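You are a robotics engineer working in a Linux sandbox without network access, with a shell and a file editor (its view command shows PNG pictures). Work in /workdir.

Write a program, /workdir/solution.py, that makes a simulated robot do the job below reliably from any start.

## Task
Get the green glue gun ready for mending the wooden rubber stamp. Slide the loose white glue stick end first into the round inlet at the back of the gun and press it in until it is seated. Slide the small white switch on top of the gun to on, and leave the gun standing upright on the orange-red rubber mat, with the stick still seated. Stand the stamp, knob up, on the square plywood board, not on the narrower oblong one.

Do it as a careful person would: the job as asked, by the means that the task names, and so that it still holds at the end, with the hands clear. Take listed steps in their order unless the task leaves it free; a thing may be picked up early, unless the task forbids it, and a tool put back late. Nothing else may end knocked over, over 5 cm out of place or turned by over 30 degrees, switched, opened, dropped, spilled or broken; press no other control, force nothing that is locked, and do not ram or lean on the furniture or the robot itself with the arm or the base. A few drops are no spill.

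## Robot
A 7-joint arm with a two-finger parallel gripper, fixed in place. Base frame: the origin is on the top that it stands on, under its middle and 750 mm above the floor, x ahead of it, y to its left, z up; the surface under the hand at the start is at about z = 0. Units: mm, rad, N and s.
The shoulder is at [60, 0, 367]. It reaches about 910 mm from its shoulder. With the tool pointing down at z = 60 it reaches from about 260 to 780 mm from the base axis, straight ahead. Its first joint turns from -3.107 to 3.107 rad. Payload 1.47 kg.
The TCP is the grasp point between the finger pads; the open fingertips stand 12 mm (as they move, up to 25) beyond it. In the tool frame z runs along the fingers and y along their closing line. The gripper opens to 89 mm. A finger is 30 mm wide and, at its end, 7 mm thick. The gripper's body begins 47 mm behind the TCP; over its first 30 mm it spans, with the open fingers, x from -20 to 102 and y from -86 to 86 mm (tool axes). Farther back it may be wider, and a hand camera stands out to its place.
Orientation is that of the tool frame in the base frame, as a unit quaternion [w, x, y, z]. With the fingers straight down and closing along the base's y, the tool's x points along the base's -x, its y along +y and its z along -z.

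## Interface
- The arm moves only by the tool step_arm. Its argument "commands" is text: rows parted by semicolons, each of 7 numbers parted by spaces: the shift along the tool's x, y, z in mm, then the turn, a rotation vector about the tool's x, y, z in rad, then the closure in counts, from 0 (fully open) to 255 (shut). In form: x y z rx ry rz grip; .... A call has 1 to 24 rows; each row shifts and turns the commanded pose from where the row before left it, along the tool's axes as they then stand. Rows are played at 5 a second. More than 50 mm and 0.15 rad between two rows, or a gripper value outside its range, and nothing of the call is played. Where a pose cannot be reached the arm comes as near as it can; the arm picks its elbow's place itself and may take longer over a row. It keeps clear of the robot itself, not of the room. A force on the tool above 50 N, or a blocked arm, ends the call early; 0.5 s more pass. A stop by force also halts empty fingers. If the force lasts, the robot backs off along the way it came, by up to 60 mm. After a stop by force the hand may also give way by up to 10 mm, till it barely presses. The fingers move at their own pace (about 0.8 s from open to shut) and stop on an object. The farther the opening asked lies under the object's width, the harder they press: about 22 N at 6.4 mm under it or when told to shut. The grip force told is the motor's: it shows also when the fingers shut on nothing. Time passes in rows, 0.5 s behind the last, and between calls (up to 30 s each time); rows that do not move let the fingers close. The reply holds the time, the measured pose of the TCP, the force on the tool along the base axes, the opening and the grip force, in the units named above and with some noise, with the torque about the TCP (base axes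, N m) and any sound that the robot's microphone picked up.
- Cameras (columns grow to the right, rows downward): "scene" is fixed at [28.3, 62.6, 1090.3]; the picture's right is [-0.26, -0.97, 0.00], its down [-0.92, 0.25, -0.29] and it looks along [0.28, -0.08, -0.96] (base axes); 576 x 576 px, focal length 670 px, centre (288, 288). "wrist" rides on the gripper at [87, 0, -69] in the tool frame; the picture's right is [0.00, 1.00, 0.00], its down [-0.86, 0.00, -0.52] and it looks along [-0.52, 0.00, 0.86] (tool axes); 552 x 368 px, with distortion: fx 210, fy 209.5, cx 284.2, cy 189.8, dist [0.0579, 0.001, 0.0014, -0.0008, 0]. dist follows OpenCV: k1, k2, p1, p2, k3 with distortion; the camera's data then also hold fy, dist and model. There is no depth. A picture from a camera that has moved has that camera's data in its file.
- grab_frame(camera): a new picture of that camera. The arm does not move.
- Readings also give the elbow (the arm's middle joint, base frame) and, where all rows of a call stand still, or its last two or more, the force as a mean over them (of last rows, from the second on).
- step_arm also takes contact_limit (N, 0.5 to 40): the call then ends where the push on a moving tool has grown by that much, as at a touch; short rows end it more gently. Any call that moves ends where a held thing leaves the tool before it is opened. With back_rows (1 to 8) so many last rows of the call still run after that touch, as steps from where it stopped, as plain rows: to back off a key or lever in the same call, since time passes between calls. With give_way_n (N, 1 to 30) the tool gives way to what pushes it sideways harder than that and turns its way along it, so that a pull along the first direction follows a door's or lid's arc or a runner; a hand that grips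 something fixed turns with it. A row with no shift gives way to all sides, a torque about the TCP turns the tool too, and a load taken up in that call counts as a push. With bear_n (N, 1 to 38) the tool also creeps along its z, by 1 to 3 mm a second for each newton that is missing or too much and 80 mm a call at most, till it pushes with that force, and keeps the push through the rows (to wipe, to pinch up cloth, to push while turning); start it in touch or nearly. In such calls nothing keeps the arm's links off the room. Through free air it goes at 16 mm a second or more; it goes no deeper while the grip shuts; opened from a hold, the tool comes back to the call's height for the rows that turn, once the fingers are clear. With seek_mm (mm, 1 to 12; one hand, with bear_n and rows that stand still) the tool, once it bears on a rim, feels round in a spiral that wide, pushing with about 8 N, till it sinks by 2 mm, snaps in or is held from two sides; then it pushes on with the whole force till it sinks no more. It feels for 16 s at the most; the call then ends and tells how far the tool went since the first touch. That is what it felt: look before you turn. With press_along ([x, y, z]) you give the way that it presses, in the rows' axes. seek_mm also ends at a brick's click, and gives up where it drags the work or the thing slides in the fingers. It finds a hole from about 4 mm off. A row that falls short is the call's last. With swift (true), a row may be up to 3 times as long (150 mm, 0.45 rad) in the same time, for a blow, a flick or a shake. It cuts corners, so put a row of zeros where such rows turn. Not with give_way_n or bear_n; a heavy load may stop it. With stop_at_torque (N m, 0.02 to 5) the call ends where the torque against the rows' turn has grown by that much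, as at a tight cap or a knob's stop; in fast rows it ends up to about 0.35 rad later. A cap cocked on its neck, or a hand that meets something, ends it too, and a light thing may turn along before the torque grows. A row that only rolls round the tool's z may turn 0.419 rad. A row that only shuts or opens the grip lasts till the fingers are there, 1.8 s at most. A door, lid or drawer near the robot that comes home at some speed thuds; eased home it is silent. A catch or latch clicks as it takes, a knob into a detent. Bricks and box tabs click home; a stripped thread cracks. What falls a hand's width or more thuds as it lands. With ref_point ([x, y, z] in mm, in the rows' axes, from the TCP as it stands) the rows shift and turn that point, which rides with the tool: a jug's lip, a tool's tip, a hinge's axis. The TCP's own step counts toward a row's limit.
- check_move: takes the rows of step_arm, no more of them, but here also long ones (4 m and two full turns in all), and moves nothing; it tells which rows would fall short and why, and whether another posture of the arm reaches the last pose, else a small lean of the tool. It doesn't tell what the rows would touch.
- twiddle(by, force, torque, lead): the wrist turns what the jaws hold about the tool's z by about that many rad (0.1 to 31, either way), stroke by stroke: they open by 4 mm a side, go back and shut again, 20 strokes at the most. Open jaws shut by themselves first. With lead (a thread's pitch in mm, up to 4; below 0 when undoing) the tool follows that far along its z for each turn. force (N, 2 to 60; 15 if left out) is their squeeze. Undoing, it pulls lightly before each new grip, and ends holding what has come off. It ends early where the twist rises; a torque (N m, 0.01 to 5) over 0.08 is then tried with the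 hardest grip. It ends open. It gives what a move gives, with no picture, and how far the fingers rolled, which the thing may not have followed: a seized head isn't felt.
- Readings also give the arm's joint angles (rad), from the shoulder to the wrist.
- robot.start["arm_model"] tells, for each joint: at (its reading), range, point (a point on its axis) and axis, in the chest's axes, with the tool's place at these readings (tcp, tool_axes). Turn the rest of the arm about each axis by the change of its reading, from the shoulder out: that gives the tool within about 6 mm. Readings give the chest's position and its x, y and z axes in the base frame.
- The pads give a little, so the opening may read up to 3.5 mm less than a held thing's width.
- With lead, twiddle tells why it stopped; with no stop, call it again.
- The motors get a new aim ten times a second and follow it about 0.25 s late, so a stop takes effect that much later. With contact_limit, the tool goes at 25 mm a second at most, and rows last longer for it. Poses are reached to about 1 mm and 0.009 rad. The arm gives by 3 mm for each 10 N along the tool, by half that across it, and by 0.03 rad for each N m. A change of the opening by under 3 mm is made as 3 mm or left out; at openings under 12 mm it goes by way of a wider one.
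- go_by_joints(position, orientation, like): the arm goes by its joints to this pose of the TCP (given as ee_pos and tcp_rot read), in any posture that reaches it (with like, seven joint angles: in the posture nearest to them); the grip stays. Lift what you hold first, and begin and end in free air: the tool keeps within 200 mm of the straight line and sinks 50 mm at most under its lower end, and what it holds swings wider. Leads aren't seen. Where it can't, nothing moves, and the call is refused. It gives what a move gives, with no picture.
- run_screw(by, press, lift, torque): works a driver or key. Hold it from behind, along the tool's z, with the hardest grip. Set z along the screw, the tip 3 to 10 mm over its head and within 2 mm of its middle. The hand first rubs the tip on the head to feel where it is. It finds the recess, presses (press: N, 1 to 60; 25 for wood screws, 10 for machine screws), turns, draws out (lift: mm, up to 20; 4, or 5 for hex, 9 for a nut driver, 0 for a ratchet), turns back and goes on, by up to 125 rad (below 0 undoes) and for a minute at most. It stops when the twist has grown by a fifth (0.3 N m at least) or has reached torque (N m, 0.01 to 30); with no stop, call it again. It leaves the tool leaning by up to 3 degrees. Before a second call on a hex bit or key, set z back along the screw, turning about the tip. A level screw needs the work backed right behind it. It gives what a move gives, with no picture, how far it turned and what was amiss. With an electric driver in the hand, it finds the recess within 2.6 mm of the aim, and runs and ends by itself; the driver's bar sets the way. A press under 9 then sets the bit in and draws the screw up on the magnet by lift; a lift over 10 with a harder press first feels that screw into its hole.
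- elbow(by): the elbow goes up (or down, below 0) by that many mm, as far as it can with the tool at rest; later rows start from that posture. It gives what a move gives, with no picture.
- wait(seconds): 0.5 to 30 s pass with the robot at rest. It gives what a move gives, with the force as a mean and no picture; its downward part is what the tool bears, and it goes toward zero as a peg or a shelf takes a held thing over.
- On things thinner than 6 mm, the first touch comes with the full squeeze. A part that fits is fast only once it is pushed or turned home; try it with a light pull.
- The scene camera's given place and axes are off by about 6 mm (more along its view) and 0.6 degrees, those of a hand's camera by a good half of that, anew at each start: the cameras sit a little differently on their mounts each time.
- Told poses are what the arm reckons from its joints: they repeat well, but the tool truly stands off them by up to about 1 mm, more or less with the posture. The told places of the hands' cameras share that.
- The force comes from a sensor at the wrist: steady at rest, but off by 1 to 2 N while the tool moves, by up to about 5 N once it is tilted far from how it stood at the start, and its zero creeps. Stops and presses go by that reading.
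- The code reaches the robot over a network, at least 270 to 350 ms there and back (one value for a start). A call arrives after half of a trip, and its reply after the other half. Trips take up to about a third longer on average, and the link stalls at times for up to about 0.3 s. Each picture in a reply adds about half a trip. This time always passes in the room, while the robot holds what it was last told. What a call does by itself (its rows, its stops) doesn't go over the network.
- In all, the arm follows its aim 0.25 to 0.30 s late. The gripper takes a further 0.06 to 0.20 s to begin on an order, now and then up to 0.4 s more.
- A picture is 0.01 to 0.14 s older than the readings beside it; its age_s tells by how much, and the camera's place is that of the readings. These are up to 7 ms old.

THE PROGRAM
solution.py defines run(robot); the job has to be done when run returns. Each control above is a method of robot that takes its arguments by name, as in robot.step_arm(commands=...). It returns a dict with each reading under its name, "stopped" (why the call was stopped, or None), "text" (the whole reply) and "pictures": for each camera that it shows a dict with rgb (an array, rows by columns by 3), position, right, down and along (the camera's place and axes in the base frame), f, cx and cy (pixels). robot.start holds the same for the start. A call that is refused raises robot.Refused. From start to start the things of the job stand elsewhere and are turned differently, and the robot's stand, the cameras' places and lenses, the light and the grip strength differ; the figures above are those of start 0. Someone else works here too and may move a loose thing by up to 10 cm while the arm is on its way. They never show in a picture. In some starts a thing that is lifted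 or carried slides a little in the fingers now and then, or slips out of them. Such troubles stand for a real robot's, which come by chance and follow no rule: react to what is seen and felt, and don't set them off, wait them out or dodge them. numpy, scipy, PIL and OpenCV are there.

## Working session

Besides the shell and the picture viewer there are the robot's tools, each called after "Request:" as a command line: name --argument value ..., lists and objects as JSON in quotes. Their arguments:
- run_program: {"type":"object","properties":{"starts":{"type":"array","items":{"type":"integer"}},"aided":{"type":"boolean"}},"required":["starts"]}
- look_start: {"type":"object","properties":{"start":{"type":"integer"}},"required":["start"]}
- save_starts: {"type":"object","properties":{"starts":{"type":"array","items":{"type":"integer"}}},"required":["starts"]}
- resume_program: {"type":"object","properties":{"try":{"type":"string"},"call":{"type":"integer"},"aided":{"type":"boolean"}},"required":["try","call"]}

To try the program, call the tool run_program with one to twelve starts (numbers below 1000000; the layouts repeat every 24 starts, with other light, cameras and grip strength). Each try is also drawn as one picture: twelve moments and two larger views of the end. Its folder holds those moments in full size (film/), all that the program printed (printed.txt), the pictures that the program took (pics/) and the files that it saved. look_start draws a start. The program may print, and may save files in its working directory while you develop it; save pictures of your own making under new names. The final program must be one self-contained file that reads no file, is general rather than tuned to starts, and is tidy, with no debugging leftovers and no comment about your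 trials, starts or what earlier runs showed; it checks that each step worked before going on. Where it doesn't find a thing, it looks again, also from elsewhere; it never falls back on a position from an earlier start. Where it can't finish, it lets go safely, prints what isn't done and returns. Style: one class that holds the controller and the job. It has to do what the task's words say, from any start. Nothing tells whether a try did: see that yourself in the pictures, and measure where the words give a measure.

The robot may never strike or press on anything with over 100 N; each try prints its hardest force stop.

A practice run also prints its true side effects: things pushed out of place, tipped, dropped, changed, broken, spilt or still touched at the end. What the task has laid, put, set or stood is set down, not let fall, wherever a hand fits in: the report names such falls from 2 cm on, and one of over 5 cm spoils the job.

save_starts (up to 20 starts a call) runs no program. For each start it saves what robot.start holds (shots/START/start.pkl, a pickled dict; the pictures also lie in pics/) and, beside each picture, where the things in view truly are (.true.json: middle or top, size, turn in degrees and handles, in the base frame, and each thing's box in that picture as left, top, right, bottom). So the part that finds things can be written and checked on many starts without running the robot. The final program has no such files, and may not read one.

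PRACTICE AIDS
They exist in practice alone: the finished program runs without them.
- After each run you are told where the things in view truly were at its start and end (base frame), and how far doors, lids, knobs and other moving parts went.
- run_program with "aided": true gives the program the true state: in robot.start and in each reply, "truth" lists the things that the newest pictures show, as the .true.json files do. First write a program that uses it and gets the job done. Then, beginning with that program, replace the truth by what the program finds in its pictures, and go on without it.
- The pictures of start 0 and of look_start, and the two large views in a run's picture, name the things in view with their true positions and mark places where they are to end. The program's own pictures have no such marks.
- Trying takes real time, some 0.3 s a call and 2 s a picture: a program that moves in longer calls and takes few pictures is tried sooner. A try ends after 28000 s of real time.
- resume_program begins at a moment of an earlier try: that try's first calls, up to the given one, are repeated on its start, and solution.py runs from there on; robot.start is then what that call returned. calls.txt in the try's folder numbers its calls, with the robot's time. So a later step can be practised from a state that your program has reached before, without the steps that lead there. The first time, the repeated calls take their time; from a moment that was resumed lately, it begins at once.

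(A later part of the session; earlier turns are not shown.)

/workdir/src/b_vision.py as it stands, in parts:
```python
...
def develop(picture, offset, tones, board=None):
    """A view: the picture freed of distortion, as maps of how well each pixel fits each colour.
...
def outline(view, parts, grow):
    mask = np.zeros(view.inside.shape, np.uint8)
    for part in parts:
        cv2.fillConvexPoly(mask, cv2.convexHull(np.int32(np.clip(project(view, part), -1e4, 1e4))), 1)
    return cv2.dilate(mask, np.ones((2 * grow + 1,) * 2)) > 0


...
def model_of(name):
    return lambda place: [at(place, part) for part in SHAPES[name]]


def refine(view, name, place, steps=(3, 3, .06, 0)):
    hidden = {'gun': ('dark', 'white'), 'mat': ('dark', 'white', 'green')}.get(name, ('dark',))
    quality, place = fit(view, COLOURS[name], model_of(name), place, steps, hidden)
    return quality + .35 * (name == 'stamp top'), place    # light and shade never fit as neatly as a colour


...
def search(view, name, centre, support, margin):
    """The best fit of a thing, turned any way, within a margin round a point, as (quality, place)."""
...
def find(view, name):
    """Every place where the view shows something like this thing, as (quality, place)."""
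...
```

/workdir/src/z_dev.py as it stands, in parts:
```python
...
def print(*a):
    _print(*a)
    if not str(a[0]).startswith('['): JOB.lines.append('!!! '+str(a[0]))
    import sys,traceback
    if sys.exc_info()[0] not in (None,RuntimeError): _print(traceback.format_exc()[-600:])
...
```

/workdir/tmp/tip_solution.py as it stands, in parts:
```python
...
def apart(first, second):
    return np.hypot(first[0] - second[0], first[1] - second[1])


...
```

View /workdir/tmp/sheet_30242.png

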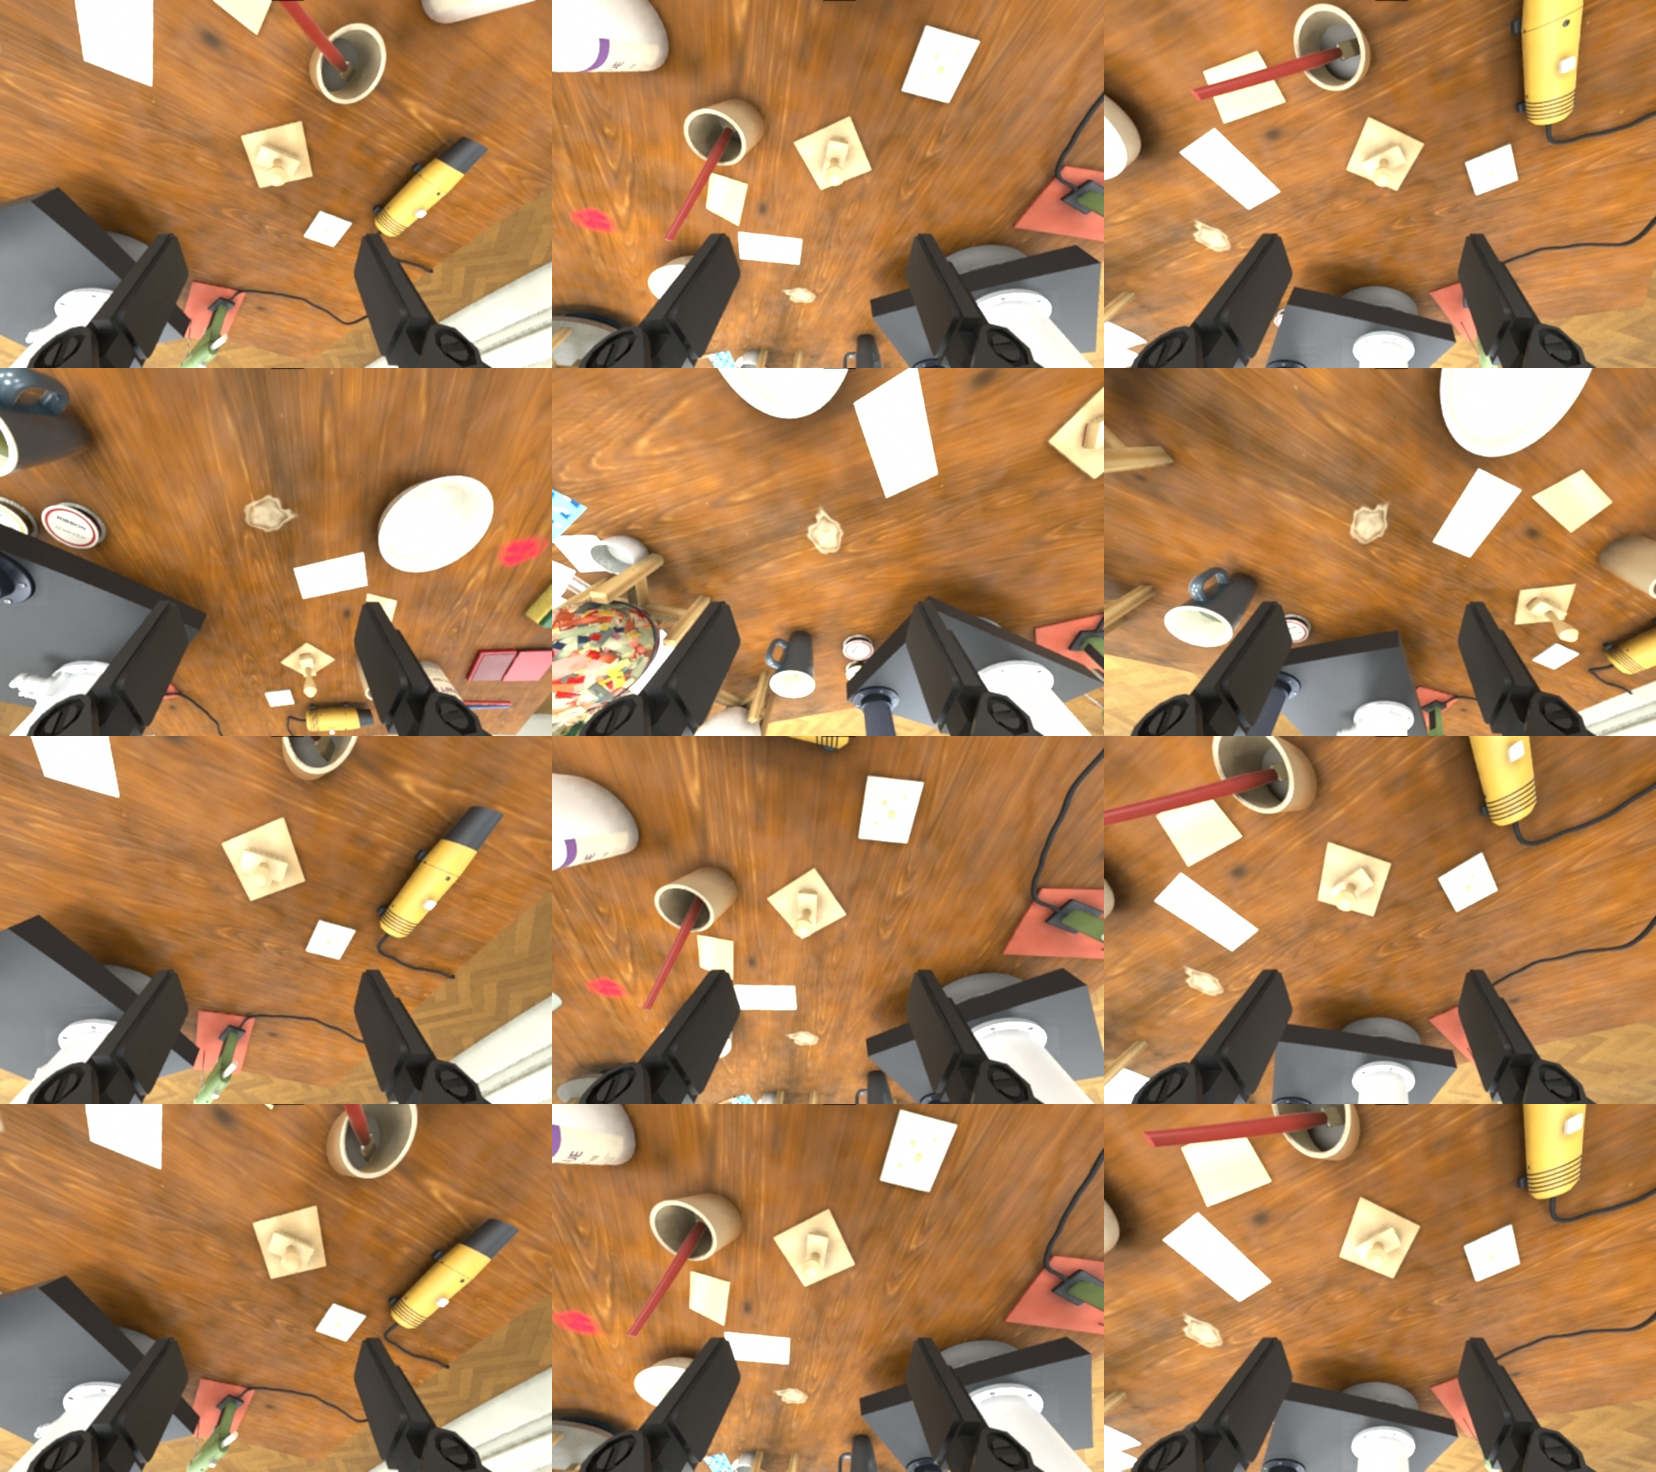

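```bash
cd /workdir && cat src/b_vision.py
```

```text
# The things, each as convex parts in its own frame. The gun's x points to its nozzle.
STICK_LENGTH, STICK_RADIUS = 100., 5.5
INLET_X, BORE_DEPTH, BORE_Z = -75., 56., 95.
SWITCH_X, SWITCH_Z, SWITCH_STROKE = -54.4, 121., 9.
FLATS = ('mat', 'board')
FALLS = {'stamp on its side': (np.pi / 2, 1.58, 15), 'stamp on its end': (0, 1.88, 25)}
HANDLE = [lathe([(22, 6.5), (40, 6.5)], upright=True), lathe([(40, 6.5), (60, 13), (68, 12), (73, 8)], upright=True)]
SHAPES = {
    'stick': [lathe([(-50, STICK_RADIUS), (50, STICK_RADIUS)], height=STICK_RADIUS)],
    'gun': [lathe([(INLET_X, 12.4), (-63, 16), (0, 16.8), (25, 17), (49, 14.6), (60.5, 9)], height=BORE_Z),
            slab([(-71, 80), (-68, 55), (-38, 53), (30, 78)], 12),
            slab([(-68, 55), (-76, 8), (-46, 8), (-40, 55)], 12)],
    'stamp': [box((-32, 32), (-15, 15), (17, 20)), lathe([(45, 7), (60, 14), (68, 14), (76, 7)], upright=True)],
    'stamp top': [box((-32, -14), (-15, 15), [20]), box((14, 32), (-15, 15), [20]),
                  lathe([(71, 11), (76, 7)], upright=True)],
    'stamp on its side': [box((-32, 32), [15], (2, 20)), *HANDLE],
    'stamp on its end': [box([-32], (-15, 15), (2, 20)), *HANDLE],
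    'board': [box((-47.5, 47.5), (-47.5, 47.5), [5])],
    'mat': [box((-125, 125), (-65, 65), [6])],
}
SHAPES |= {name: [toppled(part, *fall) for part in SHAPES[name]] for name, fall in FALLS.items()}
OPEN_FINGER = [box((-15, 15), (45, 51), (-45, 10.3)), box((-15, 15), (45, 53), (-45, -4.7))]
COLOURS = {'stick': 'white', 'gun': 'green', 'board': 'wood', 'mat': 'red', 'stamp top': 'raised'}
COLOURS |= dict.fromkeys(['stamp', *FALLS], 'stamp')
SYMMETRY = dict.fromkeys(SHAPES, np.pi) | dict.fromkeys(['gun', *FALLS], 2 * np.pi) | {'board': np.pi / 2}


def top_of(support):
    return SHAPES[support][0][0, 2]


def ramp(values, middle, width):
    return np.clip((values - middle) / width + .5, 0, 1)


def develop(picture, offset, tones, board=None):
    """A view: the picture freed of distortion, as maps of how well each pixel fits each colour.

    Colours are judged against the table top, whose tone for this camera gathers in the list tones.
    The stamp has the board's colour, so at the board's place only what is lit and raised counts for it.
    """
    lens = np.array([[picture['f'], 0, picture['cx']], [0, picture.get('fy', picture['f']), picture['cy']], [0, 0, 1]])
    axes = np.array([picture['right'], picture['down'], picture['along']], float)
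    view = SimpleNamespace(eye=np.asarray(picture['position'], float) + offset, matrix=lens @ axes)
    image = cv2.GaussianBlur(picture['rgb'].astype(np.float32), (0, 0), .6)
    image = np.dstack([image, np.ones_like(image[..., 0])])
    if 'dist' in picture:
        image = cv2.undistort(image, lens, np.asarray(picture['dist'], float))
    view.inside = image[..., 3] > .99
    logs = np.log(image[..., :3] + 4)
    red, yellow, light = logs[..., 0] - logs[..., 1], logs[..., 1] - logs[..., 2], logs[..., 1]

    top = box(np.arange(200, 500, 4.), np.arange(-200, 300, 4.), [0])
    top = np.array([sample(view, layer, top) for layer in (red, yellow)])
    top = top[:, (top[0] > .25) & (top[1] > .4)]
    if top.shape[1] > 1000:
        tones.append(np.median(top, axis=1))
    tone = np.median(tones, axis=0) if tones else (.43, .65)
    red, yellow = red - np.float32(tone[0]), yellow - np.float32(tone[1])
    table = view.inside & (abs(red) < .07) & (abs(yellow) < .2)
    light = light - np.median(light[table if table.sum() > 1000 else view.inside])

    grey, green = -(red + yellow / 2), yellow / 2 - red
    pale = ramp(grey, .24, .16) * ramp(-green, -.33, .1) * ramp(light, .2, .3)
    around = cv2.GaussianBlur(light * pale, (0, 0), 6) / (cv2.GaussianBlur(pale, (0, 0), 6) + 1e-3)
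    view.colour = {
        'pale': pale,
        'raised': pale * ramp(light - around, .04, .14),
        'white': cv2.dilate(ramp(grey, .55, .1) * ramp(-yellow, .38, .1), np.ones((3, 3))) * ramp(light, .6, .5),
        'plain': ramp(grey, .45, .2) * ramp(-yellow, .28, .2) * ramp(light, -.05, .3),
        'bright': ramp(light, .65, .2),
        'wood': pale * ramp(-grey, -.63, .08),
        'green': ramp(green, .24, .3) * ramp(-red, .28, .3),
        'red': ramp(-green, .24, .2) * ramp(light, -.3, .3),
        'crimson': ramp(red - yellow, .5, .2),
        'dark': ramp(grey, .33, .3) * ramp(-light, -.1, .3) * ramp(-green, -.3, .1),
    }
    groove = cv2.morphologyEx(light, cv2.MORPH_BLACKHAT, np.ones((7, 7)))
    view.colour['cord'] = ramp(groove, .17, .15) * ramp(grey, .13, .1) * ramp(-light, 0, .3)
    view.colour['not green'] = 1 - view.colour['green']
    on_board = outline(view, [] if board is None else model_of('board')(board), 1)
    view.colour['stamp'] = np.where(on_board, ramp(view.colour['raised'], .5, .3), pale)
    return view


def project(view, points):
    pixels = (points - view.eye) @ view.matrix.T
    return pixels[..., :2] / np.maximum(pixels[..., 2:], 1)


def unproject(view, pixels, height):
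    rays = np.column_stack([pixels, np.ones(len(pixels))]) @ np.linalg.inv(view.matrix).T
    return view.eye + rays * (height - view.eye[2]) / np.minimum(rays[:, 2:], -.05)


def sample(view, layer, points):
    """A map's values where these points appear, NaN for those outside the picture."""
    columns, rows = np.moveaxis(np.rint(project(view, points)).astype(int), -1, 0)
    index = np.clip(rows, 0, layer.shape[0] - 1), np.clip(columns, 0, layer.shape[1] - 1)
    return np.where((rows == index[0]) & (columns == index[1]) & view.inside[index], layer[index], np.nan)


def outline(view, parts, grow):
    mask = np.zeros(view.inside.shape, np.uint8)
    for part in parts:
        cv2.fillConvexPoly(mask, cv2.convexHull(np.int32(np.clip(project(view, part), -1e4, 1e4))), 1)
    return cv2.dilate(mask, np.ones((2 * grow + 1,) * 2)) > 0


def window(view, colour, parts, margin, size, hidden):
    """A rescaled cut-out round these parts, in which outlines are compared with a colour."""
    pixels = project(view, np.vstack(parts))
    centre = np.vstack(parts).mean(axis=0)
    per_mm = np.linalg.norm(view.matrix[0] - view.matrix[2] * (view.matrix[0] @ view.matrix[2])) / max(
        (centre - view.eye) @ view.matrix[2], 30)
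    low = np.maximum(pixels.min(axis=0), -150) - margin * per_mm - 4
    high = np.minimum(pixels.max(axis=0), 700) + margin * per_mm + 4
    zoom = size / max(*(high - low), 8)
    shape = tuple(np.maximum((high - low) * zoom, 8).astype(int))
    warp = np.column_stack([np.eye(2) * zoom, -low * zoom])
    match = cv2.warpAffine(view.colour[colour], warp, shape)
    seen = cv2.warpAffine(view.inside.astype(np.float32), warp, shape)
    for name in hidden:
        seen *= 1 - cv2.warpAffine(view.colour[name], warp, shape) * (1 - match)
    reach = (4 * per_mm + 1.5) * zoom
    around = cv2.GaussianBlur(match * seen, (0, 0), reach) / (cv2.GaussianBlur(seen, (0, 0), reach) + 1e-3)

    def draw(parts):
        mask = np.zeros(match.shape, np.uint8)
        for part in parts:
            corners = np.clip((project(view, part) - low) * zoom, -1e4, 1e4)
            cv2.fillConvexPoly(mask, cv2.convexHull(np.int32(corners * 16)), 1, cv2.LINE_8, 4)
        return mask

    return SimpleNamespace(draw=draw, low=low, zoom=zoom, reach=reach, vote=(2 * match - 1) * seen,
                           gain=(match - .25 - around / 2) * seen)


def fit(view, colour, model, start, steps, hidden=('dark',)):
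    """Adjust a model's parameters till its outline covers the colour; gives (quality, parameters).

    Parameters with a step of 0 stay fixed. The quality is 1 for an outline that is filled, free and fully in view.
    """
    start, steps = np.asarray(start, float), np.diag(steps)[np.nonzero(steps)]
    cut = window(view, colour, model(start), 14, 330, hidden)

    def loss(change):
        mask = cut.draw(model(start + change @ steps))
        return -cv2.mean(cut.gain, mask)[0] * cv2.countNonZero(mask) + change @ change

    best = np.zeros(len(steps))
    for spread in (1., -.4):
        simplex = np.vstack([best, best + spread * np.eye(len(steps))])
        best = minimize(loss, best, method='Nelder-Mead',
                        options={'initial_simplex': simplex, 'xatol': .02, 'fatol': 5., 'maxfev': 150}).x
    mask = cut.draw(model(start + best @ steps))
    depth = cv2.distanceTransform(mask, cv2.DIST_L2, 3) - cv2.distanceTransform(1 - mask, cv2.DIST_L2, 3)
    slack = .7 * cut.zoom + .008 * mask.sum() ** .5
    band = (abs(depth) > slack) & (abs(depth) < 2 * slack + .035 * mask.sum() ** .5)
    rim, ring = (np.uint8(band & (mask == side)) for side in (1, 0))
    quality = min(cv2.mean(cut.vote, rim)[0], cv2.mean(cut.vote, mask)[0] + .2, -cv2.mean(cut.vote, ring)[0])
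    return quality, start + best @ steps


def model_of(name):
    return lambda place: [at(place, part) for part in SHAPES[name]]


def refine(view, name, place, steps=(3, 3, .06, 0)):
    hidden = {'gun': ('dark', 'white'), 'mat': ('dark', 'white', 'green')}.get(name, ('dark',))
    quality, place = fit(view, COLOURS[name], model_of(name), place, steps, hidden)
    return quality + .35 * (name == 'stamp top'), place    # light and shade never fit as neatly as a colour


def nozzle_first(view, place):
    """Of the two ways that a gun's barrel may point, the one with the switch behind and the collar ahead."""
    def marks(place):
        spots = {'white': box(range(-70, -35, 3), (-3, 0, 3), [119]), 'red': box(range(55, 78, 2), (-5, 0, 5), [98])}
        return sum(np.nansum(sample(view, view.colour[colour], at(place, spots[colour]))) for colour in spots)
    return max(place, np.array([*at(place, [-17, 0, 0])[:2], place[2] + np.pi, place[3]]), key=marks)


def search(view, name, centre, support, margin):
    """The best fit of a thing, turned any way, within a margin round a point, as (quality, place)."""
    model, height = model_of(name), support + np.vstack(SHAPES[name])[:, 2].mean()
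    cut = window(view, COLOURS[name], model([*centre, 0, support]) + model([*centre, np.pi / 2, support]),
                 margin, 130, ('dark',))
    anchor = (project(view, np.array([*centre, height])) - cut.low) * cut.zoom
    guesses = [(-np.inf, [*centre, 0, support])]
    for angle in np.arange(0, np.pi * (1 + (name in FALLS)), np.pi / 18):
        mask = np.float32(cut.draw(model([*centre, angle, support])))
        left, top, width, depth = cv2.boundingRect(np.uint8(mask))
        if width:
            scores = cv2.matchTemplate(cut.gain, mask[top:top + depth, left:left + width], cv2.TM_CCORR)
            _, score, _, corner = cv2.minMaxLoc(scores)
            pixel = (anchor + corner - (left, top)) / cut.zoom + cut.low
            guesses.append((score, [*unproject(view, [pixel], height)[0, :2], angle, support]))
    place = np.array(max(guesses)[1])
    return refine(view, name, nozzle_first(view, place) if name == 'gun' else place)


def find(view, name):
    """Every place where the view shows something like this thing, as (quality, place)."""
    points = np.vstack(SHAPES[name])
    length, height = np.linalg.norm(np.ptp(points, axis=0)), points[:, 2].mean()
    mask = np.uint8((view.colour[COLOURS[name]] > .5) & view.inside)
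    mask = cv2.morphologyEx(mask, cv2.MORPH_OPEN, np.ones((2, 2) if name == 'stick' else (3, 3)))
    found = []
    for contour in cv2.findContours(mask, cv2.RETR_EXTERNAL, cv2.CHAIN_APPROX_NONE)[0]:
        if cv2.contourArea(contour) >= 40:
            centre, sides, _ = cv2.minAreaRect(np.float32(unproject(view, contour[:, 0], height)[:, :2]))
            if .4 * length < max(sides) < 2.2 * length and 90 < apart(centre, ARM_AXIS) < 720:
                found.append(search(view, name, centre, 0, max(sides) / 2))
    return found


def camera_offset(view, pose):
    """How far the hand camera sits from its told place, in tool axes, as the open fingers show it."""
    pads = SimpleNamespace(**vars(view))
    pads.inside = view.inside.copy()
    pads.inside[int(project(view, pose[0] + pose[1] @ [0, 0, -6])[1]):] = False

    def fingers(shift):
        return [pose[0] + (part * (1, side, 1) - shift) @ pose[1].T for part in OPEN_FINGER for side in (-1, 1)]
    return fit(pads, 'dark', fingers, np.zeros(3), (2, 2, 2), hidden=())


def droop(length):
    """How far the end of a stick that stands out of the inlet by this length hangs below the bore's axis."""
    return .6 + 2.1 * length / max(STICK_LENGTH - length, 15) * np.clip((length - 48) / 4, 0, 1)


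def stick_in_gun(view, gun):
    """How far the stick stands out of the gun's inlet; None where the inlet is empty."""
    def tail(length):
        points = lathe([(INLET_X - length[0], STICK_RADIUS), (INLET_X, STICK_RADIUS)], height=BORE_Z)
        points[:len(points) // 2, 2] -= droop(length[0])
        return [at(gun, points)]

    lengths = np.arange(14, 100, 2.)
    line = at(gun, [[INLET_X - length, 0, BORE_Z - droop(length)] for length in lengths])
    white = np.nan_to_num(sample(view, view.colour['white'], line)) > .4
    if white[:12].mean() < .75:
        return None
    return fit(view, 'white', tail, [lengths[np.argmax(np.cumsum(white - .5))] - 3], [2], ('dark', 'green'))[1][0]


def switch_travel(view, gun):
    """How far the gun's switch, a gap in the green of its barrel, stands from off; None where it is not seen."""
    def switch(travel):
        return [at(gun, box(SWITCH_X + travel[0] + np.array([-6, 6]), travel[1] + np.array([-5, 5]), (113, 120.5)))]

    quality, travel = fit(view, 'not green', switch, [SWITCH_STROKE / 2, 0], [3, 1], hidden=())
    return travel[0] if quality > .1 and -3 < travel[0] < SWITCH_STROKE + 3 else None


def stick_in_hand(view, pose, hold, steps):
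    """Fit the held stick, given by hold: its tip in the tool's frame."""
    def stick(tip):
        return [pose[0] + (lathe([(-STICK_LENGTH, STICK_RADIUS), (0, STICK_RADIUS)]) + tip) @ pose[1].T]

    front = SimpleNamespace(**vars(view))
    front.inside = view.inside.copy()
    front.inside[int(project(view, pose[0] + pose[1] @ [24, 0, 21])[1]):] = False
    return fit(front, 'plain', stick, hold, steps, hidden=()) if front.inside.any() else (0, hold)


def stick_girth(view, pose, hold):
    """How wide the held stick looks near its tip, in pixels; this changes when it tilts in the fingers."""
    (column, top), (_, bottom) = project(view, pose[0] + (hold - [[7, 0, 0], [20, 0, 0]]) @ pose[1].T).astype(int)
    return np.median(view.colour['plain'][top:bottom, column - 17:column + 18].sum(axis=1))


def trace_cord(views, gun):
    """Follow the gun's cord; gives a point far along it, the angle it winds round the gun's foot, and a score."""
    lines = []
    for view in views:
        bulk = view.colour['green'] + view.colour['white'] + cv2.erode(view.colour['dark'], np.ones((7, 7)))
        covered = cv2.dilate(bulk, np.ones((7, 7))) > .5
        lines.append(np.where(covered, np.nan, cv2.dilate(view.colour['cord'], np.ones((3, 3)))))
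    foot = at(gun, [-59, 0, 0])
    beam = np.array([[*at(gun, [-90, 0, 0])[:2], gun[2] + np.pi, 0, 0]])   # x, y, direction, winding, score
    best = beam[0]
    for _ in range(60):
        bends = np.tile([-.4, -.2, 0, .2, .4], len(beam))
        beam = np.repeat(beam, 5, axis=0)
        beam[:, 2] += bends
        beam[:, :2] += 6 * np.column_stack([np.cos(beam[:, 2]), np.sin(beam[:, 2])])
        outwards = bearing((beam[:, :2] - foot[:2]).T)
        beam[:, 3] += wrap(outwards - gun[2] - np.pi - beam[:, 3])
        points = np.column_stack([beam[:, :2], np.full(len(beam), 3)])
        dark = np.fmax.reduce([sample(view, line, points) for view, line in zip(views, lines)])
        beam[:, 4] += np.where(np.isnan(dark), -.15, np.minimum(4 * dark - 1.5, 1)) - abs(bends) / 2
        beam[:, 4] -= 3 * (abs(within(gun, points)[:, :2] - (-59, 0)) < (27, 19)).all(axis=1)
        beam[:, 4] -= 3 * ((apart(points.T, foot) > 110) & (abs(wrap(beam[:, 2] - outwards)) > .9))
        beam[:, 4] -= 5 * (abs(beam[:, 2] - gun[2] - np.pi) > 4.4)
        beam = beam[np.argsort(-beam[:, 4])]
        beam = beam[np.sort(np.unique(np.rint(beam[:, :3] / (3, 3, .2)), axis=0, return_index=True)[1])][:300]
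        best = max(best, beam[0].copy(), key=lambda state: state[4])
        beam = beam[beam[:, 4] > best[4] - 10]
        if not len(beam):
            break
    return np.array([*best[:2], 0]) + 100 * heading(gun[2] + np.pi + best[3]), best[3], best[4]
```

```bash
cd /workdir
cat runs/054_start30242/pics/305_wrist.json; sed -n 1,200p src/a_geometry.py | head -120; sed -n 275,400p src/d_job.py
```

```text
{"position": [543.8, 200.6, 329.5], "right": [0.3818, -0.9243, 0.0016], "down": [-0.7918, -0.3261, 0.5164], "along": [-0.4767, -0.1984, -0.8564], "f": 210.0, "cx": 284.2, "cy": 189.8, "fy": 209.5, "dist": [0.0579, 0.001, 0.0014, -0.0008, 0], "model": "radial", "age_s": 0.024}"""Load and switch on a glue gun, stand it on its mat, and stand a stamp on the square board.

Lengths are in mm and angles in rad. A thing's place is (x, y, heading, height of its support);
a pose of the tool is a pair (point, axes) in the base frame.
"""
from contextlib import suppress
from itertools import cycle, product
from types import SimpleNamespace

import cv2
import numpy as np
from scipy.ndimage import maximum_filter1d
from scipy.optimize import minimize
from scipy.spatial.transform import Rotation

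UP = np.array([0., 0., 1.])
RISE = np.array([0., 0., 0., 1.])   # upwards, for a place
ARM_AXIS = np.array([60., 0., 0.])


def wrap(angle, period=2 * np.pi):
    return (angle + period / 2) % period - period / 2


def heading(angle):
    return np.array([np.cos(angle), np.sin(angle), 0.])


def bearing(vector):
    return np.arctan2(vector[1], vector[0])


def azimuth_of(point):
    return bearing(point[:2] - ARM_AXIS[:2])


def turn(vector):
    return Rotation.from_rotvec(vector).as_matrix()


def turn_between(first, second):
    return Rotation.from_matrix(first.T @ second).as_rotvec()


def downward(angle, lean=(0, 0, 0)):
    """Axes of a tool that points down, with its camera towards this heading."""
    return turn(lean) @ turn(angle * UP) @ np.diag([1., -1., -1.])


def at(place, points):
    """Points given in a thing's own frame, in the base frame."""
    cos, sin = np.cos(place[2]), np.sin(place[2])
    return np.asarray(points, float) @ [[cos, sin, 0], [-sin, cos, 0], [0, 0, 1]] + [place[0], place[1], place[3]]


def within(place, points):
    """Points given in the base frame, in a thing's own frame."""
    return (points - at(place, [0, 0, 0])) @ turn(place[2] * UP)


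def compose(place, local):
    """A place given in a thing's own frame, in the base frame."""
    return np.array([*at(place, [*local[:2], 0])[:2], place[2] + local[2], place[3] + local[3]])


def apart(first, second):
    return np.hypot(first[0] - second[0], first[1] - second[1])


def box(xs, ys, zs):
    return np.array([[x, y, z] for x in xs for y in ys for z in zs], float)


def lathe(profile, upright=False, height=0.):
    """Points of a turned part from (position along its axis, radius) pairs."""
    angles = np.linspace(0, 2 * np.pi, 24, endpoint=False)
    points = np.array([[s, r * np.cos(a), r * np.sin(a)] for s, r in profile for a in angles])
    return (points[:, ::-1] if upright else points) + height * UP


def slab(outline, half_width):
    return np.array([[x, y, z] for x, z in outline for y in (-half_width, half_width)], float)


def toppled(points, spin, tilt, height):
    """Points of the upright stamp, spun about its axis and tilted towards x, with its middle at this height."""
    return (points - 38 * UP) @ (turn([0, tilt, 0]) @ turn(spin * UP)).T + height * UP
    def pick(self, name, grasp, widths):
        """Come down on a thing and shut the fingers; they have to end within the given widths."""
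        self.follow([self.above(name, grasp, 45)])
        self.settle(self.above(name, grasp, 45), 1.)
        goal = self.above(name, grasp, 0)
        if self.follow([(goal[0] + self.aim[0] - self.pose[0], goal[1])], step=5, touch=6):
            self.shift(-40 * goal[1][:, 2])
            raise RuntimeError(f'the fingers met something on their way down to the {name}')
        self.settle(goal, .7)
        opening = self.reply['opening']
        self.open_to(0)
        width = self.reply['opening']
        if not widths[0] < width < widths[1]:
            self.open_to(opening)
            raise RuntimeError(f'the fingers have missed the {name}')
        self.held = SimpleNamespace(name=name, width=width, standing=self.pose[0][2] - self.places[name][3],
                                    origin=self.places[name], trail=[])

    def check_hold(self):
        if self.held and self.reply['opening'] < self.held.width / 2:
            name, self.held = self.held.name, None
            self.places[name] = np.array([*self.pose[0][:2], self.places[name][2], 0])
            raise RuntimeError(f'the {name} has slipped out of the fingers')

    def plan_routes(self, name, grasp, support, spots):
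        """Ways to carry a thing to one of some (cost, place in the support's frame), cheapest first."""
        heights = height_map(self.clutter, self.places, name)
        load = np.vstack([UNDERSIDES[name], grasp[0] + hand_points(30) @ grasp[1].T])
        sag = 20 * np.hypot(*grasp[1][:2, 2])    # the fingers of a leaning hand reach lower
        routes = []
        for (cost, spot), lift, bulge in product(spots, LIFTS[name], range(-150, 151, 30)):
            start, goal = self.places[name], compose(self.places[support], spot)
            way = lifted(route(start, goal, bulge), [low + sag for low in LIFTS[name] if low <= lift], heights, load)
            wrists = np.array([at(place, grasp[0] - 220 * grasp[1][:, 2]) for place in way[::2]])
            tight = np.clip(225 - apart(wrists.T, ARM_AXIS), 0, None).mean()
            depths = depths_along([start, *way, goal], heights, load)
            cost += depths[-1] + depths.mean() + depths.max() / 2 + tight + abs(bulge) / 15
            routes.append((cost + lift / 3 + way[:, 3].mean() / 4, way))
        return sorted(routes, key=lambda option: option[0])

    def has_slid(self, silhouette):
        """Whether the held thing has moved in the fingers; the gun shows it by leaving its outline in the picture."""
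        if abs(self.reply['opening'] - self.held.width) > 1.5:
            return True
        return silhouette is not None and self.look().colour['green'][silhouette].mean() < .86

    def carry(self, name, grasp, support, spots):
        """Carry the held thing low over the table in short, checked steps and set it down on its support."""
        silhouette = self.look().colour['green'] > .9 if name == 'gun' else None
        for _ in range(3):
            routes = self.plan_routes(name, grasp, support, spots)
            way = self.first_in_reach([(cost, lambda way=way: [tool_at(place, grasp) for place in way], way)
                                       for cost, way in routes[:4] + routes[4:120:8]], f'the way to the {support}')
            for place in in_steps(way):
                self.follow([tool_at(place, grasp)], step=10, angle=.09)
                self.places[name] = np.array([*place[:3], 0])
                if self.has_slid(silhouette):
                    self.set_down(0)
                    raise RuntimeError(f'the {name} has slid in the fingers')
            before = self.places[support]
            if not (self.see(support, self.look(), slack=.1) and self.has_moved(support, before, 10)):
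                break
        self.places[name][3] = top_of(support)
        self.set_down(top_of(support))

    def set_down(self, height, touch=4):
        """Lower the held thing till it stands on a support of this height, let go and draw back."""
        rest = height + self.held.standing
        if not self.shift((rest + 6 - self.pose[0][2]) * UP, step=4, touch=touch):
            self.shift((rest - 1.5 - self.pose[0][2]) * UP, step=1.5, touch=touch)
        self.let_go(26)
        self.shift(-70 * self.aim[1][:, 2], step=20)

    def let_go(self, room):
        width, self.held = self.held.width, None
        self.open_to(width + 8)
        self.open_to(width + room)

    def draw_out(self, name, shape, opening, widths):
        """Pinch an end of a lying thing and lay the thing down farther from the robot, pointing away from it."""
        self.open_to(opening)
        heights = height_map(self.clutter, self.places, name)
        options = []
        for (end, outwards), flip, lean in product(ENDS[shape], (0, np.pi), (0, .3, .6)):
            axes = turn(outwards * UP) @ downward(flip, (0, lean, 0))
            grasp = end - 10 * lean * heading(outwards) - axes @ [np.cos(flip) * FINGER_EDGE, 0, FINGERTIP], axes
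            pose = self.above(name, grasp, 0)
            options.append((self.crowding(heights, pose, opening) + 30 * lean + 2 * abs(to_polar(pose)[3]),
                            lambda grasp=grasp, pose=pose: self.way_to(self.above(name, grasp, 85)) + [pose], grasp))
        grasp = self.first_in_reach(options, f'either end of the {name}')
        self.close_in(name, grasp, opening, 85)
        self.pick(name, grasp, widths)
        load = np.vstack([part * (share, share, 0) for part in SHAPES[shape] for share in (1, .4)])
        options = []
        for angle, swing in product(np.arange(0, 2 * np.pi, np.pi / 6), np.arange(-2.4, 2.5, .8)):
            way = self.places[name] + np.outer(np.linspace(0, 1, 9), [*80 * heading(angle)[:2], swing, 0]) + 10 * RISE
            path, spot = [tool_at(place, grasp) for place in way], way[-1]
            cost = depths_along(way, heights, load).sum() + 10 * max(map(self.ground, at(spot, load[::5])))
            cost += sum(self.crowding(heights, pose, opening) for pose in path[2::3]) - apart(spot, ARM_AXIS)
            cost += 40 * abs(wrap(spot[2] - azimuth_of(spot), SYMMETRY[shape])) + 10 * abs(swing)
            cost += 200 * max(0, abs(to_polar(path[-1], to_polar(path[0])[3] + swing)[3]) - 2.6)
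            options.append((cost, lambda path=path: path, (path, spot)))
        path, spot = self.first_in_reach(options, f'a place to lay the {name}')
        self.follow(path, step=8, angle=.08)
        self.places[name] = np.array([*spot[:3], 0])
        self.set_down(0)

    # The glue stick

    def over_gun(self, x, z, y=0.):
        return tool_at(self.places['gun'], (np.array([x, y, z]), downward(0)))

    def fetch_stick(self):
        place = self.locate('stick')
        self.open_to(20)    # the reach is checked for the hand as wide as it stands
        heights = height_map(self.clutter, self.places, 'stick')
        fingertips = box((-17, -6, 6, 17), (-23, -20, -17, 17, 20, 23), [FINGERTIP])
        options = []
        for flip, tip in product((0, np.pi), (STICK_TIP, STICK_TIP - 8, STICK_TIP + 7)):
            grasp = (STICK_LENGTH / 2 - tip) * heading(flip) + (FINGERTIP + 1.5) * UP, downward(flip)
            pose = tool_at(place, grasp)
            swing = abs(to_polar(pose)[3] - to_polar(self.over_gun(-100, 0))[3])
            cost = self.crowding(heights, pose, 20) + sum(map(self.ground, pose[0] + fingertips @ pose[1].T))
            cost += 2 * swing + abs(tip - STICK_TIP) + 12 * self.misses.count((flip, tip))
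            options.append((cost, lambda pose=pose: self.way_to(pose), (grasp, flip, tip)))
        try:
```

```bash
cd /workdir && cat > tools/t_raised.py <<'E'
"""margin of the 'stamp top' fit on saved runs: t_raised.py <variant> <run globs>"""
import sys,json,glob,os,pickle,numpy as np,cv2
from multiprocessing import Pool
cv2.setNumThreads(1)
src=''.join(open(f).read() for f in sorted(glob.glob('/workdir/src/[abc]_*.py')))
exec(src)
def load(f):
    p=json.load(open(f[:-4]+'.json')); p['rgb']=cv2.imread(f)[...,::-1].copy(); return p
def vertical(p): return abs(p['along'][2]+.857)<.012 and abs(p['right'][2])<.02
def collect(d):
    fs=sorted(glob.glob(d+'/pics/*_wrist.png'),key=lambda f:int(os.path.basename(f).split('_')[0]))
    ps=[json.load(open(f[:-4]+'.json')) for f in fs]
    trip=[i for i in range(len(fs)-2) if all(vertical(ps[j]) and abs(ps[j]['position'][2]-329)<4 for j in (i,i+1,i+2))]
    if len(trip)<2: return None
    tones=[]
    for f in fs[:7]: develop(load(f),0,tones)
    def board_before(i):
        for j in range(i-1,0,-1):
            if vertical(ps[j]) and abs(ps[j]['position'][2]-299)<4:
                c=find(develop(load(fs[j]),0,list(tones)),'board')
                c=[e for e in c if apart(e[1],ps[j]['position'])<170]
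                if c: return j,max(c,key=lambda e:e[0])[1]
    j,b=board_before(trip[0])
    last=trip[-1]
    if '30242' in d: last=[i for i in trip if '298_' in fs[i]][0]
    j2,b2=board_before(last)
    return dict(d=d,tones=tones,neg=[(fs[j],b)]+[(fs[k],b) for k in range(trip[0],trip[0]+3)],pos=[(fs[k],b2) for k in range(last,last+3)])
if __name__=='__main__':
    ds=[d for g in sys.argv[1:] for d in sorted(glob.glob(g))]
    with Pool(2) as P: out=[e for e in P.map(collect,ds) if e]
    pickle.dump(out,open('tmp/raised.pkl','wb')); print(len(ds),len(out))
E
OMP_NUM_THREADS=1 OPENBLAS_NUM_THREADS=1 python3 tools/t_raised.py 'runs/04[4-9]_start*' 'runs/05[34]_start*'
```

```text
multiprocessing.pool.RemoteTraceback: 
"""
Traceback (most recent call last):
  File "/workdir/tools/t_raised.py", line 23, in collect
    j,b=board_before(trip[0])
    ^^^
TypeError: cannot unpack non-iterable NoneType object
"""

The above exception was the direct cause of the following exception:

Traceback (most recent call last):
  File "/workdir/tools/t_raised.py", line 30, in <module>
    with Pool(2) as P: out=[e for e in P.map(collect,ds) if e]
                                       ~~~~~^^^^^^^^^^^^
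TypeError: cannot unpack non-iterable NoneType object
```

```bash
cd /workdir && python3 - <<'E'
s=open('tools/t_raised.py').read()
s=s.replace("    j,b=board_before(trip[0])\n","    if board_before(trip[0]) is None or board_before(trip[-1]) is None: print('skip',d); return None\n    j,b=board_before(trip[0])\n")
s=s.replace("    j2,b2=board_before(last)\n","    if board_before(last) is None: print('skip',d); return None\n    j2,b2=board_before(last)\n")
open('tools/t_raised.py','w').write(s)
E
OMP_NUM_THREADS=1 OPENBLAS_NUM_THREADS=1 python3 tools/t_raised.py 'runs/04[4-9]_start*' 'runs/05[34]_start*'
cat > tools/t_raised2.py <<'E'
import sys,json,glob,os,pickle,numpy as np,cv2
from multiprocessing import Pool
cv2.setNumThreads(1)
src=''.join(open(f).read() for f in sorted(glob.glob('/workdir/src/[abc]_*.py')))
for a,b in zip(sys.argv[1::2],sys.argv[2::2]):
    assert a in src,a
    src=src.replace(a,b.replace('\\n','\n'))
exec(src)
def load(f):
    p=json.load(open(f[:-4]+'.json')); p['rgb']=cv2.imread(f)[...,::-1].copy(); return p
def best(items):
    views=[develop(load(f),0,list(t),b) for f,b,t in items]; b=items[0][1]
    out=[]
    for v in views:
        q,p=search(v,'stamp top',b[:2],5,60)
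        if q>.45:
            qs,ps=zip(*(refine(o,'stamp top',p) for o in views)); out.append((np.median(qs),apart(np.median(ps,axis=0),b)))
        else: out.append((q,-1))
    return max(out)
def one(e):
    pos=best([(f,b,e['tones']) for f,b in e['pos']])
    neg=best([(f,b,e['tones']) for f,b in e['neg'][1:]])
    neg1=best([(f,b,e['tones']) for f,b in e['neg'][:1]])
    f,b=e['pos'][2]; p=load(f); v=develop(p,0,list(e['tones']),b)
    m=outline(v,model_of('board')(b),0)
    im=cv2.undistort(p['rgb'],np.array([[p['f'],0,p['cx']],[0,p['fy'],p['cy']],[0,0,1]]),np.array(p['dist'],float))
    return e['d'][5:],pos,neg[0],neg1[0],np.median(im[m],axis=0)
if __name__=='__main__':
    with Pool(2) as P: R=P.map(one,pickle.load(open('tmp/raised.pkl','rb')))
    R.sort(key=lambda r:r[1][0])
    for r in R[:9]: print(r[0],'pos %.2f off %.0f'%r[1],'neg %.2f %.2f'%r[2:4],r[4])
    print('median pos %.2f'%np.median([r[1][0] for r in R]),'max off',np.round(sorted(r[1][1] for r in R)[-4:]))
    print('neg3',[(r[0],round(r[2],2)) for r in sorted(R,key=lambda r:-r[2])[:4]])
    print('neg1',[(r[0],round(r[3],2)) for r in sorted(R,key=lambda r:-r[3])[:4]])
E
time OMP_NUM_THREADS=1 OPENBLAS_NUM_THREADS=1 python3 tools/t_raised2.py
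```

```text
skip runs/048_start142
64 61
049_start1012 pos 0.39 off -1 neg 0.38 0.13 [224. 186. 130.]
054_start30242 pos 0.51 off 2 neg 0.35 0.07 [255. 251. 191.]
048_start136 pos 0.64 off 1 neg 0.37 0.24 [214. 193. 147.]
054_start31210 pos 0.64 off 1 neg 0.41 0.17 [189. 158. 108.]
048_start147 pos 0.69 off 2 neg 0.22 0.23 [184. 160. 114.]
048_start138 pos 0.70 off 1 neg 0.21 0.10 [177. 150. 104.]
045_start112 pos 0.71 off 2 neg 0.42 0.24 [194. 167. 118.]
048_start146 pos 0.71 off 1 neg 0.43 0.24 [195. 169. 116.]
047_start135 pos 0.71 off 2 neg 0.42 0.24 [124. 109.  79.]
median pos 0.81 max off [101. 101. 102. 104.]
neg3 [('047_start134', np.float64(0.66)), ('047_start132', np.float64(0.62)), ('053_start20004', np.float64(0.61)), ('053_start20246', np.float64(0.61))]
neg1 [('047_start134', np.float64(0.8)), ('047_start125', 0.43), ('053_start20851', 0.43), ('048_start139', 0.35)]
real	0m19.351s
user	0m34.095s
sys	0m2.006s
```

```bash
cd /workdir && python3 - <<'E'
s=open('tools/t_raised2.py').read()
s=s.replace("return e['d'][5:],pos,neg[0],neg1[0],","return e['d'][5:],pos,neg,neg1,")
s=s.replace("""'neg %.2f %.2f'%r[2:4],r[4])""","""r[4])""")
s=s.replace("""'max off',np.round(sorted(r[1][1] for r in R)[-4:]))""","""'off',[(r[0],round(r[1][0],2),int(r[1][1])) for r in R if r[1][1]>8])""")
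s=s.replace("""[(r[0],round(r[2],2)) for r in sorted(R,key=lambda r:-r[2])[:4]]""","""['%s %.2f %d'%(r[0],*r[2]) for r in sorted(R,key=lambda r:-r[2][0])[:9]]""")
s=s.replace("""[(r[0],round(r[3],2)) for r in sorted(R,key=lambda r:-r[3])[:4]]""","""['%s %.2f %d'%(r[0],*r[3]) for r in sorted(R,key=lambda r:-r[3][0])[:4]]""")
open('tools/t_raised2.py','w').write(s)
E
export OMP_NUM_THREADS=1 OPENBLAS_NUM_THREADS=1; python3 tools/t_raised2.py
echo BLUE; python3 tools/t_raised2.py "around = cv2.GaussianBlur(light * pale," "blue = logs[..., 2]\n    around = cv2.GaussianBlur(blue * pale," "ramp(light - around, .04, .14)" "ramp(blue - around, .04, .14)"
```

```text
049_start1012 pos 0.39 off -1 [224. 186. 130.]
054_start30242 pos 0.51 off 2 [255. 251. 191.]
048_start136 pos 0.64 off 1 [214. 193. 147.]
054_start31210 pos 0.64 off 1 [189. 158. 108.]
048_start147 pos 0.69 off 2 [184. 160. 114.]
048_start138 pos 0.70 off 1 [177. 150. 104.]
045_start112 pos 0.71 off 2 [194. 167. 118.]
048_start146 pos 0.71 off 1 [195. 169. 116.]
047_start135 pos 0.71 off 2 [124. 109.  79.]
median pos 0.81 off [('047_start127', np.float64(0.89), 100), ('049_start12199', np.float64(0.96), 104), ('049_start4063', np.float64(1.0), 101), ('054_start30847', np.float64(1.0), 100)]
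neg3 ['047_start134 0.66 82', '047_start132 0.62 143', '053_start20004 0.61 137', '053_start20246 0.61 85', '049_start12199 0.58 36', '049_start4063 0.48 36', '047_start127 0.47 37', '049_start7114 0.46 18', '054_start30847 0.46 37']
neg1 ['047_start134 0.80 82', '047_start125 0.43 -1', '053_start20851 0.43 -1', '048_start139 0.35 -1']
BLUE
049_start1012 pos 0.40 off -1 [224. 186. 130.]
049_start12199 pos 0.68 off 73 [122.  79.  41.]
048_start136 pos 0.69 off 1 [214. 193. 147.]
054_start31210 pos 0.71 off 1 [189. 158. 108.]
048_start147 pos 0.76 off 2 [184. 160. 114.]
054_start30000 pos 0.76 off 1 [176. 152. 109.]
048_start146 pos 0.79 off 1 [195. 169. 116.]
047_start135 pos 0.79 off 2 [124. 109.  79.]
048_start138 pos 0.79 off 1 [177. 150. 104.]
median pos 0.85 off [('049_start12199', np.float64(0.68), 72), ('047_start127', np.float64(0.95), 101), ('054_start30847', np.float64(0.97), 100), ('049_start4063', np.float64(0.98), 101)]
neg3 ['047_start134 0.74 82', '049_start12199 0.72 35', '053_start20246 0.71 85', '053_start20972 0.64 41', '047_start130 0.63 28', '047_start127 0.61 37', '049_start4063 0.61 36', '054_start31210 0.61 27', '053_start20004 0.60 136']
neg1 ['053_start20851 0.60 95', '048_start139 0.57 96', '049_start8131 0.49 96', '054_start30605 0.48 32']
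```

```bash
cd /workdir && python3 - <<'E'
s=open('tools/t_raised2.py').read()
s+="""    print('bright',['%s %.2f %s'%(r[0],r[1][0],r[4].astype(int)) for r in sorted(R,key=lambda r:-r[4][1])[:10]])
"""
open('tools/t_raised2.py','w').write(s)
E
export OMP_NUM_THREADS=1 OPENBLAS_NUM_THREADS=1; python3 tools/t_raised2.py | tail -1
echo BLUE; python3 tools/t_raised2.py "around = cv2.GaussianBlur(light * pale," "blue = logs[..., 2]\n    around = cv2.GaussianBlur(blue * pale," "ramp(light - around, .04, .14)" "ramp(blue - around, .04, .14)" | tail -1
grep -n "go_by\|grab_frame" runs/054_start30605/calls.txt | wc -l; for d in runs/053_* runs/054_*; do echo -n "$(basename $d) $(tail -1 $d/calls.txt | cut -d' ' -f1-2); "; done
```

```text
bright ['054_start30242 0.51 [255 251 191]', '047_start131 0.88 [253 217 146]', '048_start136 0.64 [214 193 147]', '049_start1012 0.39 [224 186 130]', '049_start10165 0.87 [202 182 138]', '045_start121 0.77 [221 181 132]', '048_start143 0.84 [195 178 131]', '049_start5080 0.79 [209 177 126]', '049_start2029 0.87 [207 176 133]', '048_start139 0.82 [211 175 126]']
BLUE
bright ['054_start30242 0.82 [255 251 191]', '047_start131 0.81 [253 217 146]', '048_start136 0.69 [214 193 147]', '049_start1012 0.40 [224 186 130]', '049_start10165 0.92 [202 182 138]', '045_start121 0.83 [221 181 132]', '048_start143 0.89 [195 178 131]', '049_start5080 0.85 [209 177 126]', '049_start2029 0.87 [207 176 133]', '048_start145 0.92 [207 175 128]']
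77
053_start20004 243 351.8; 053_start20125 250 348.2; 053_start20246 202 282.2; 053_start20367 217 320.3; 053_start20488 250 321.0; 053_start20609 206 286.9; 053_start20730 224 295.6; 053_start20851 214 282.8; 053_start20972 224 298.1; 053_start21093 240 341.5; 053_start21214 213 297.0; 053_start21335 220 301.4; 054_start30000 220 317.7; 054_start30121 234 319.4; 054_start30242 488 685.0; 054_start30363 213 285.7; 054_start30484 237 319.9; 054_start30605 288 381.0; 054_start30726 219 320.7; 054_start30847 221 302.4; 054_start30968 213 316.0; 054_start31089 259 368.0; 054_start31210 316 438.3; 054_start31331 203 286.9; 
```

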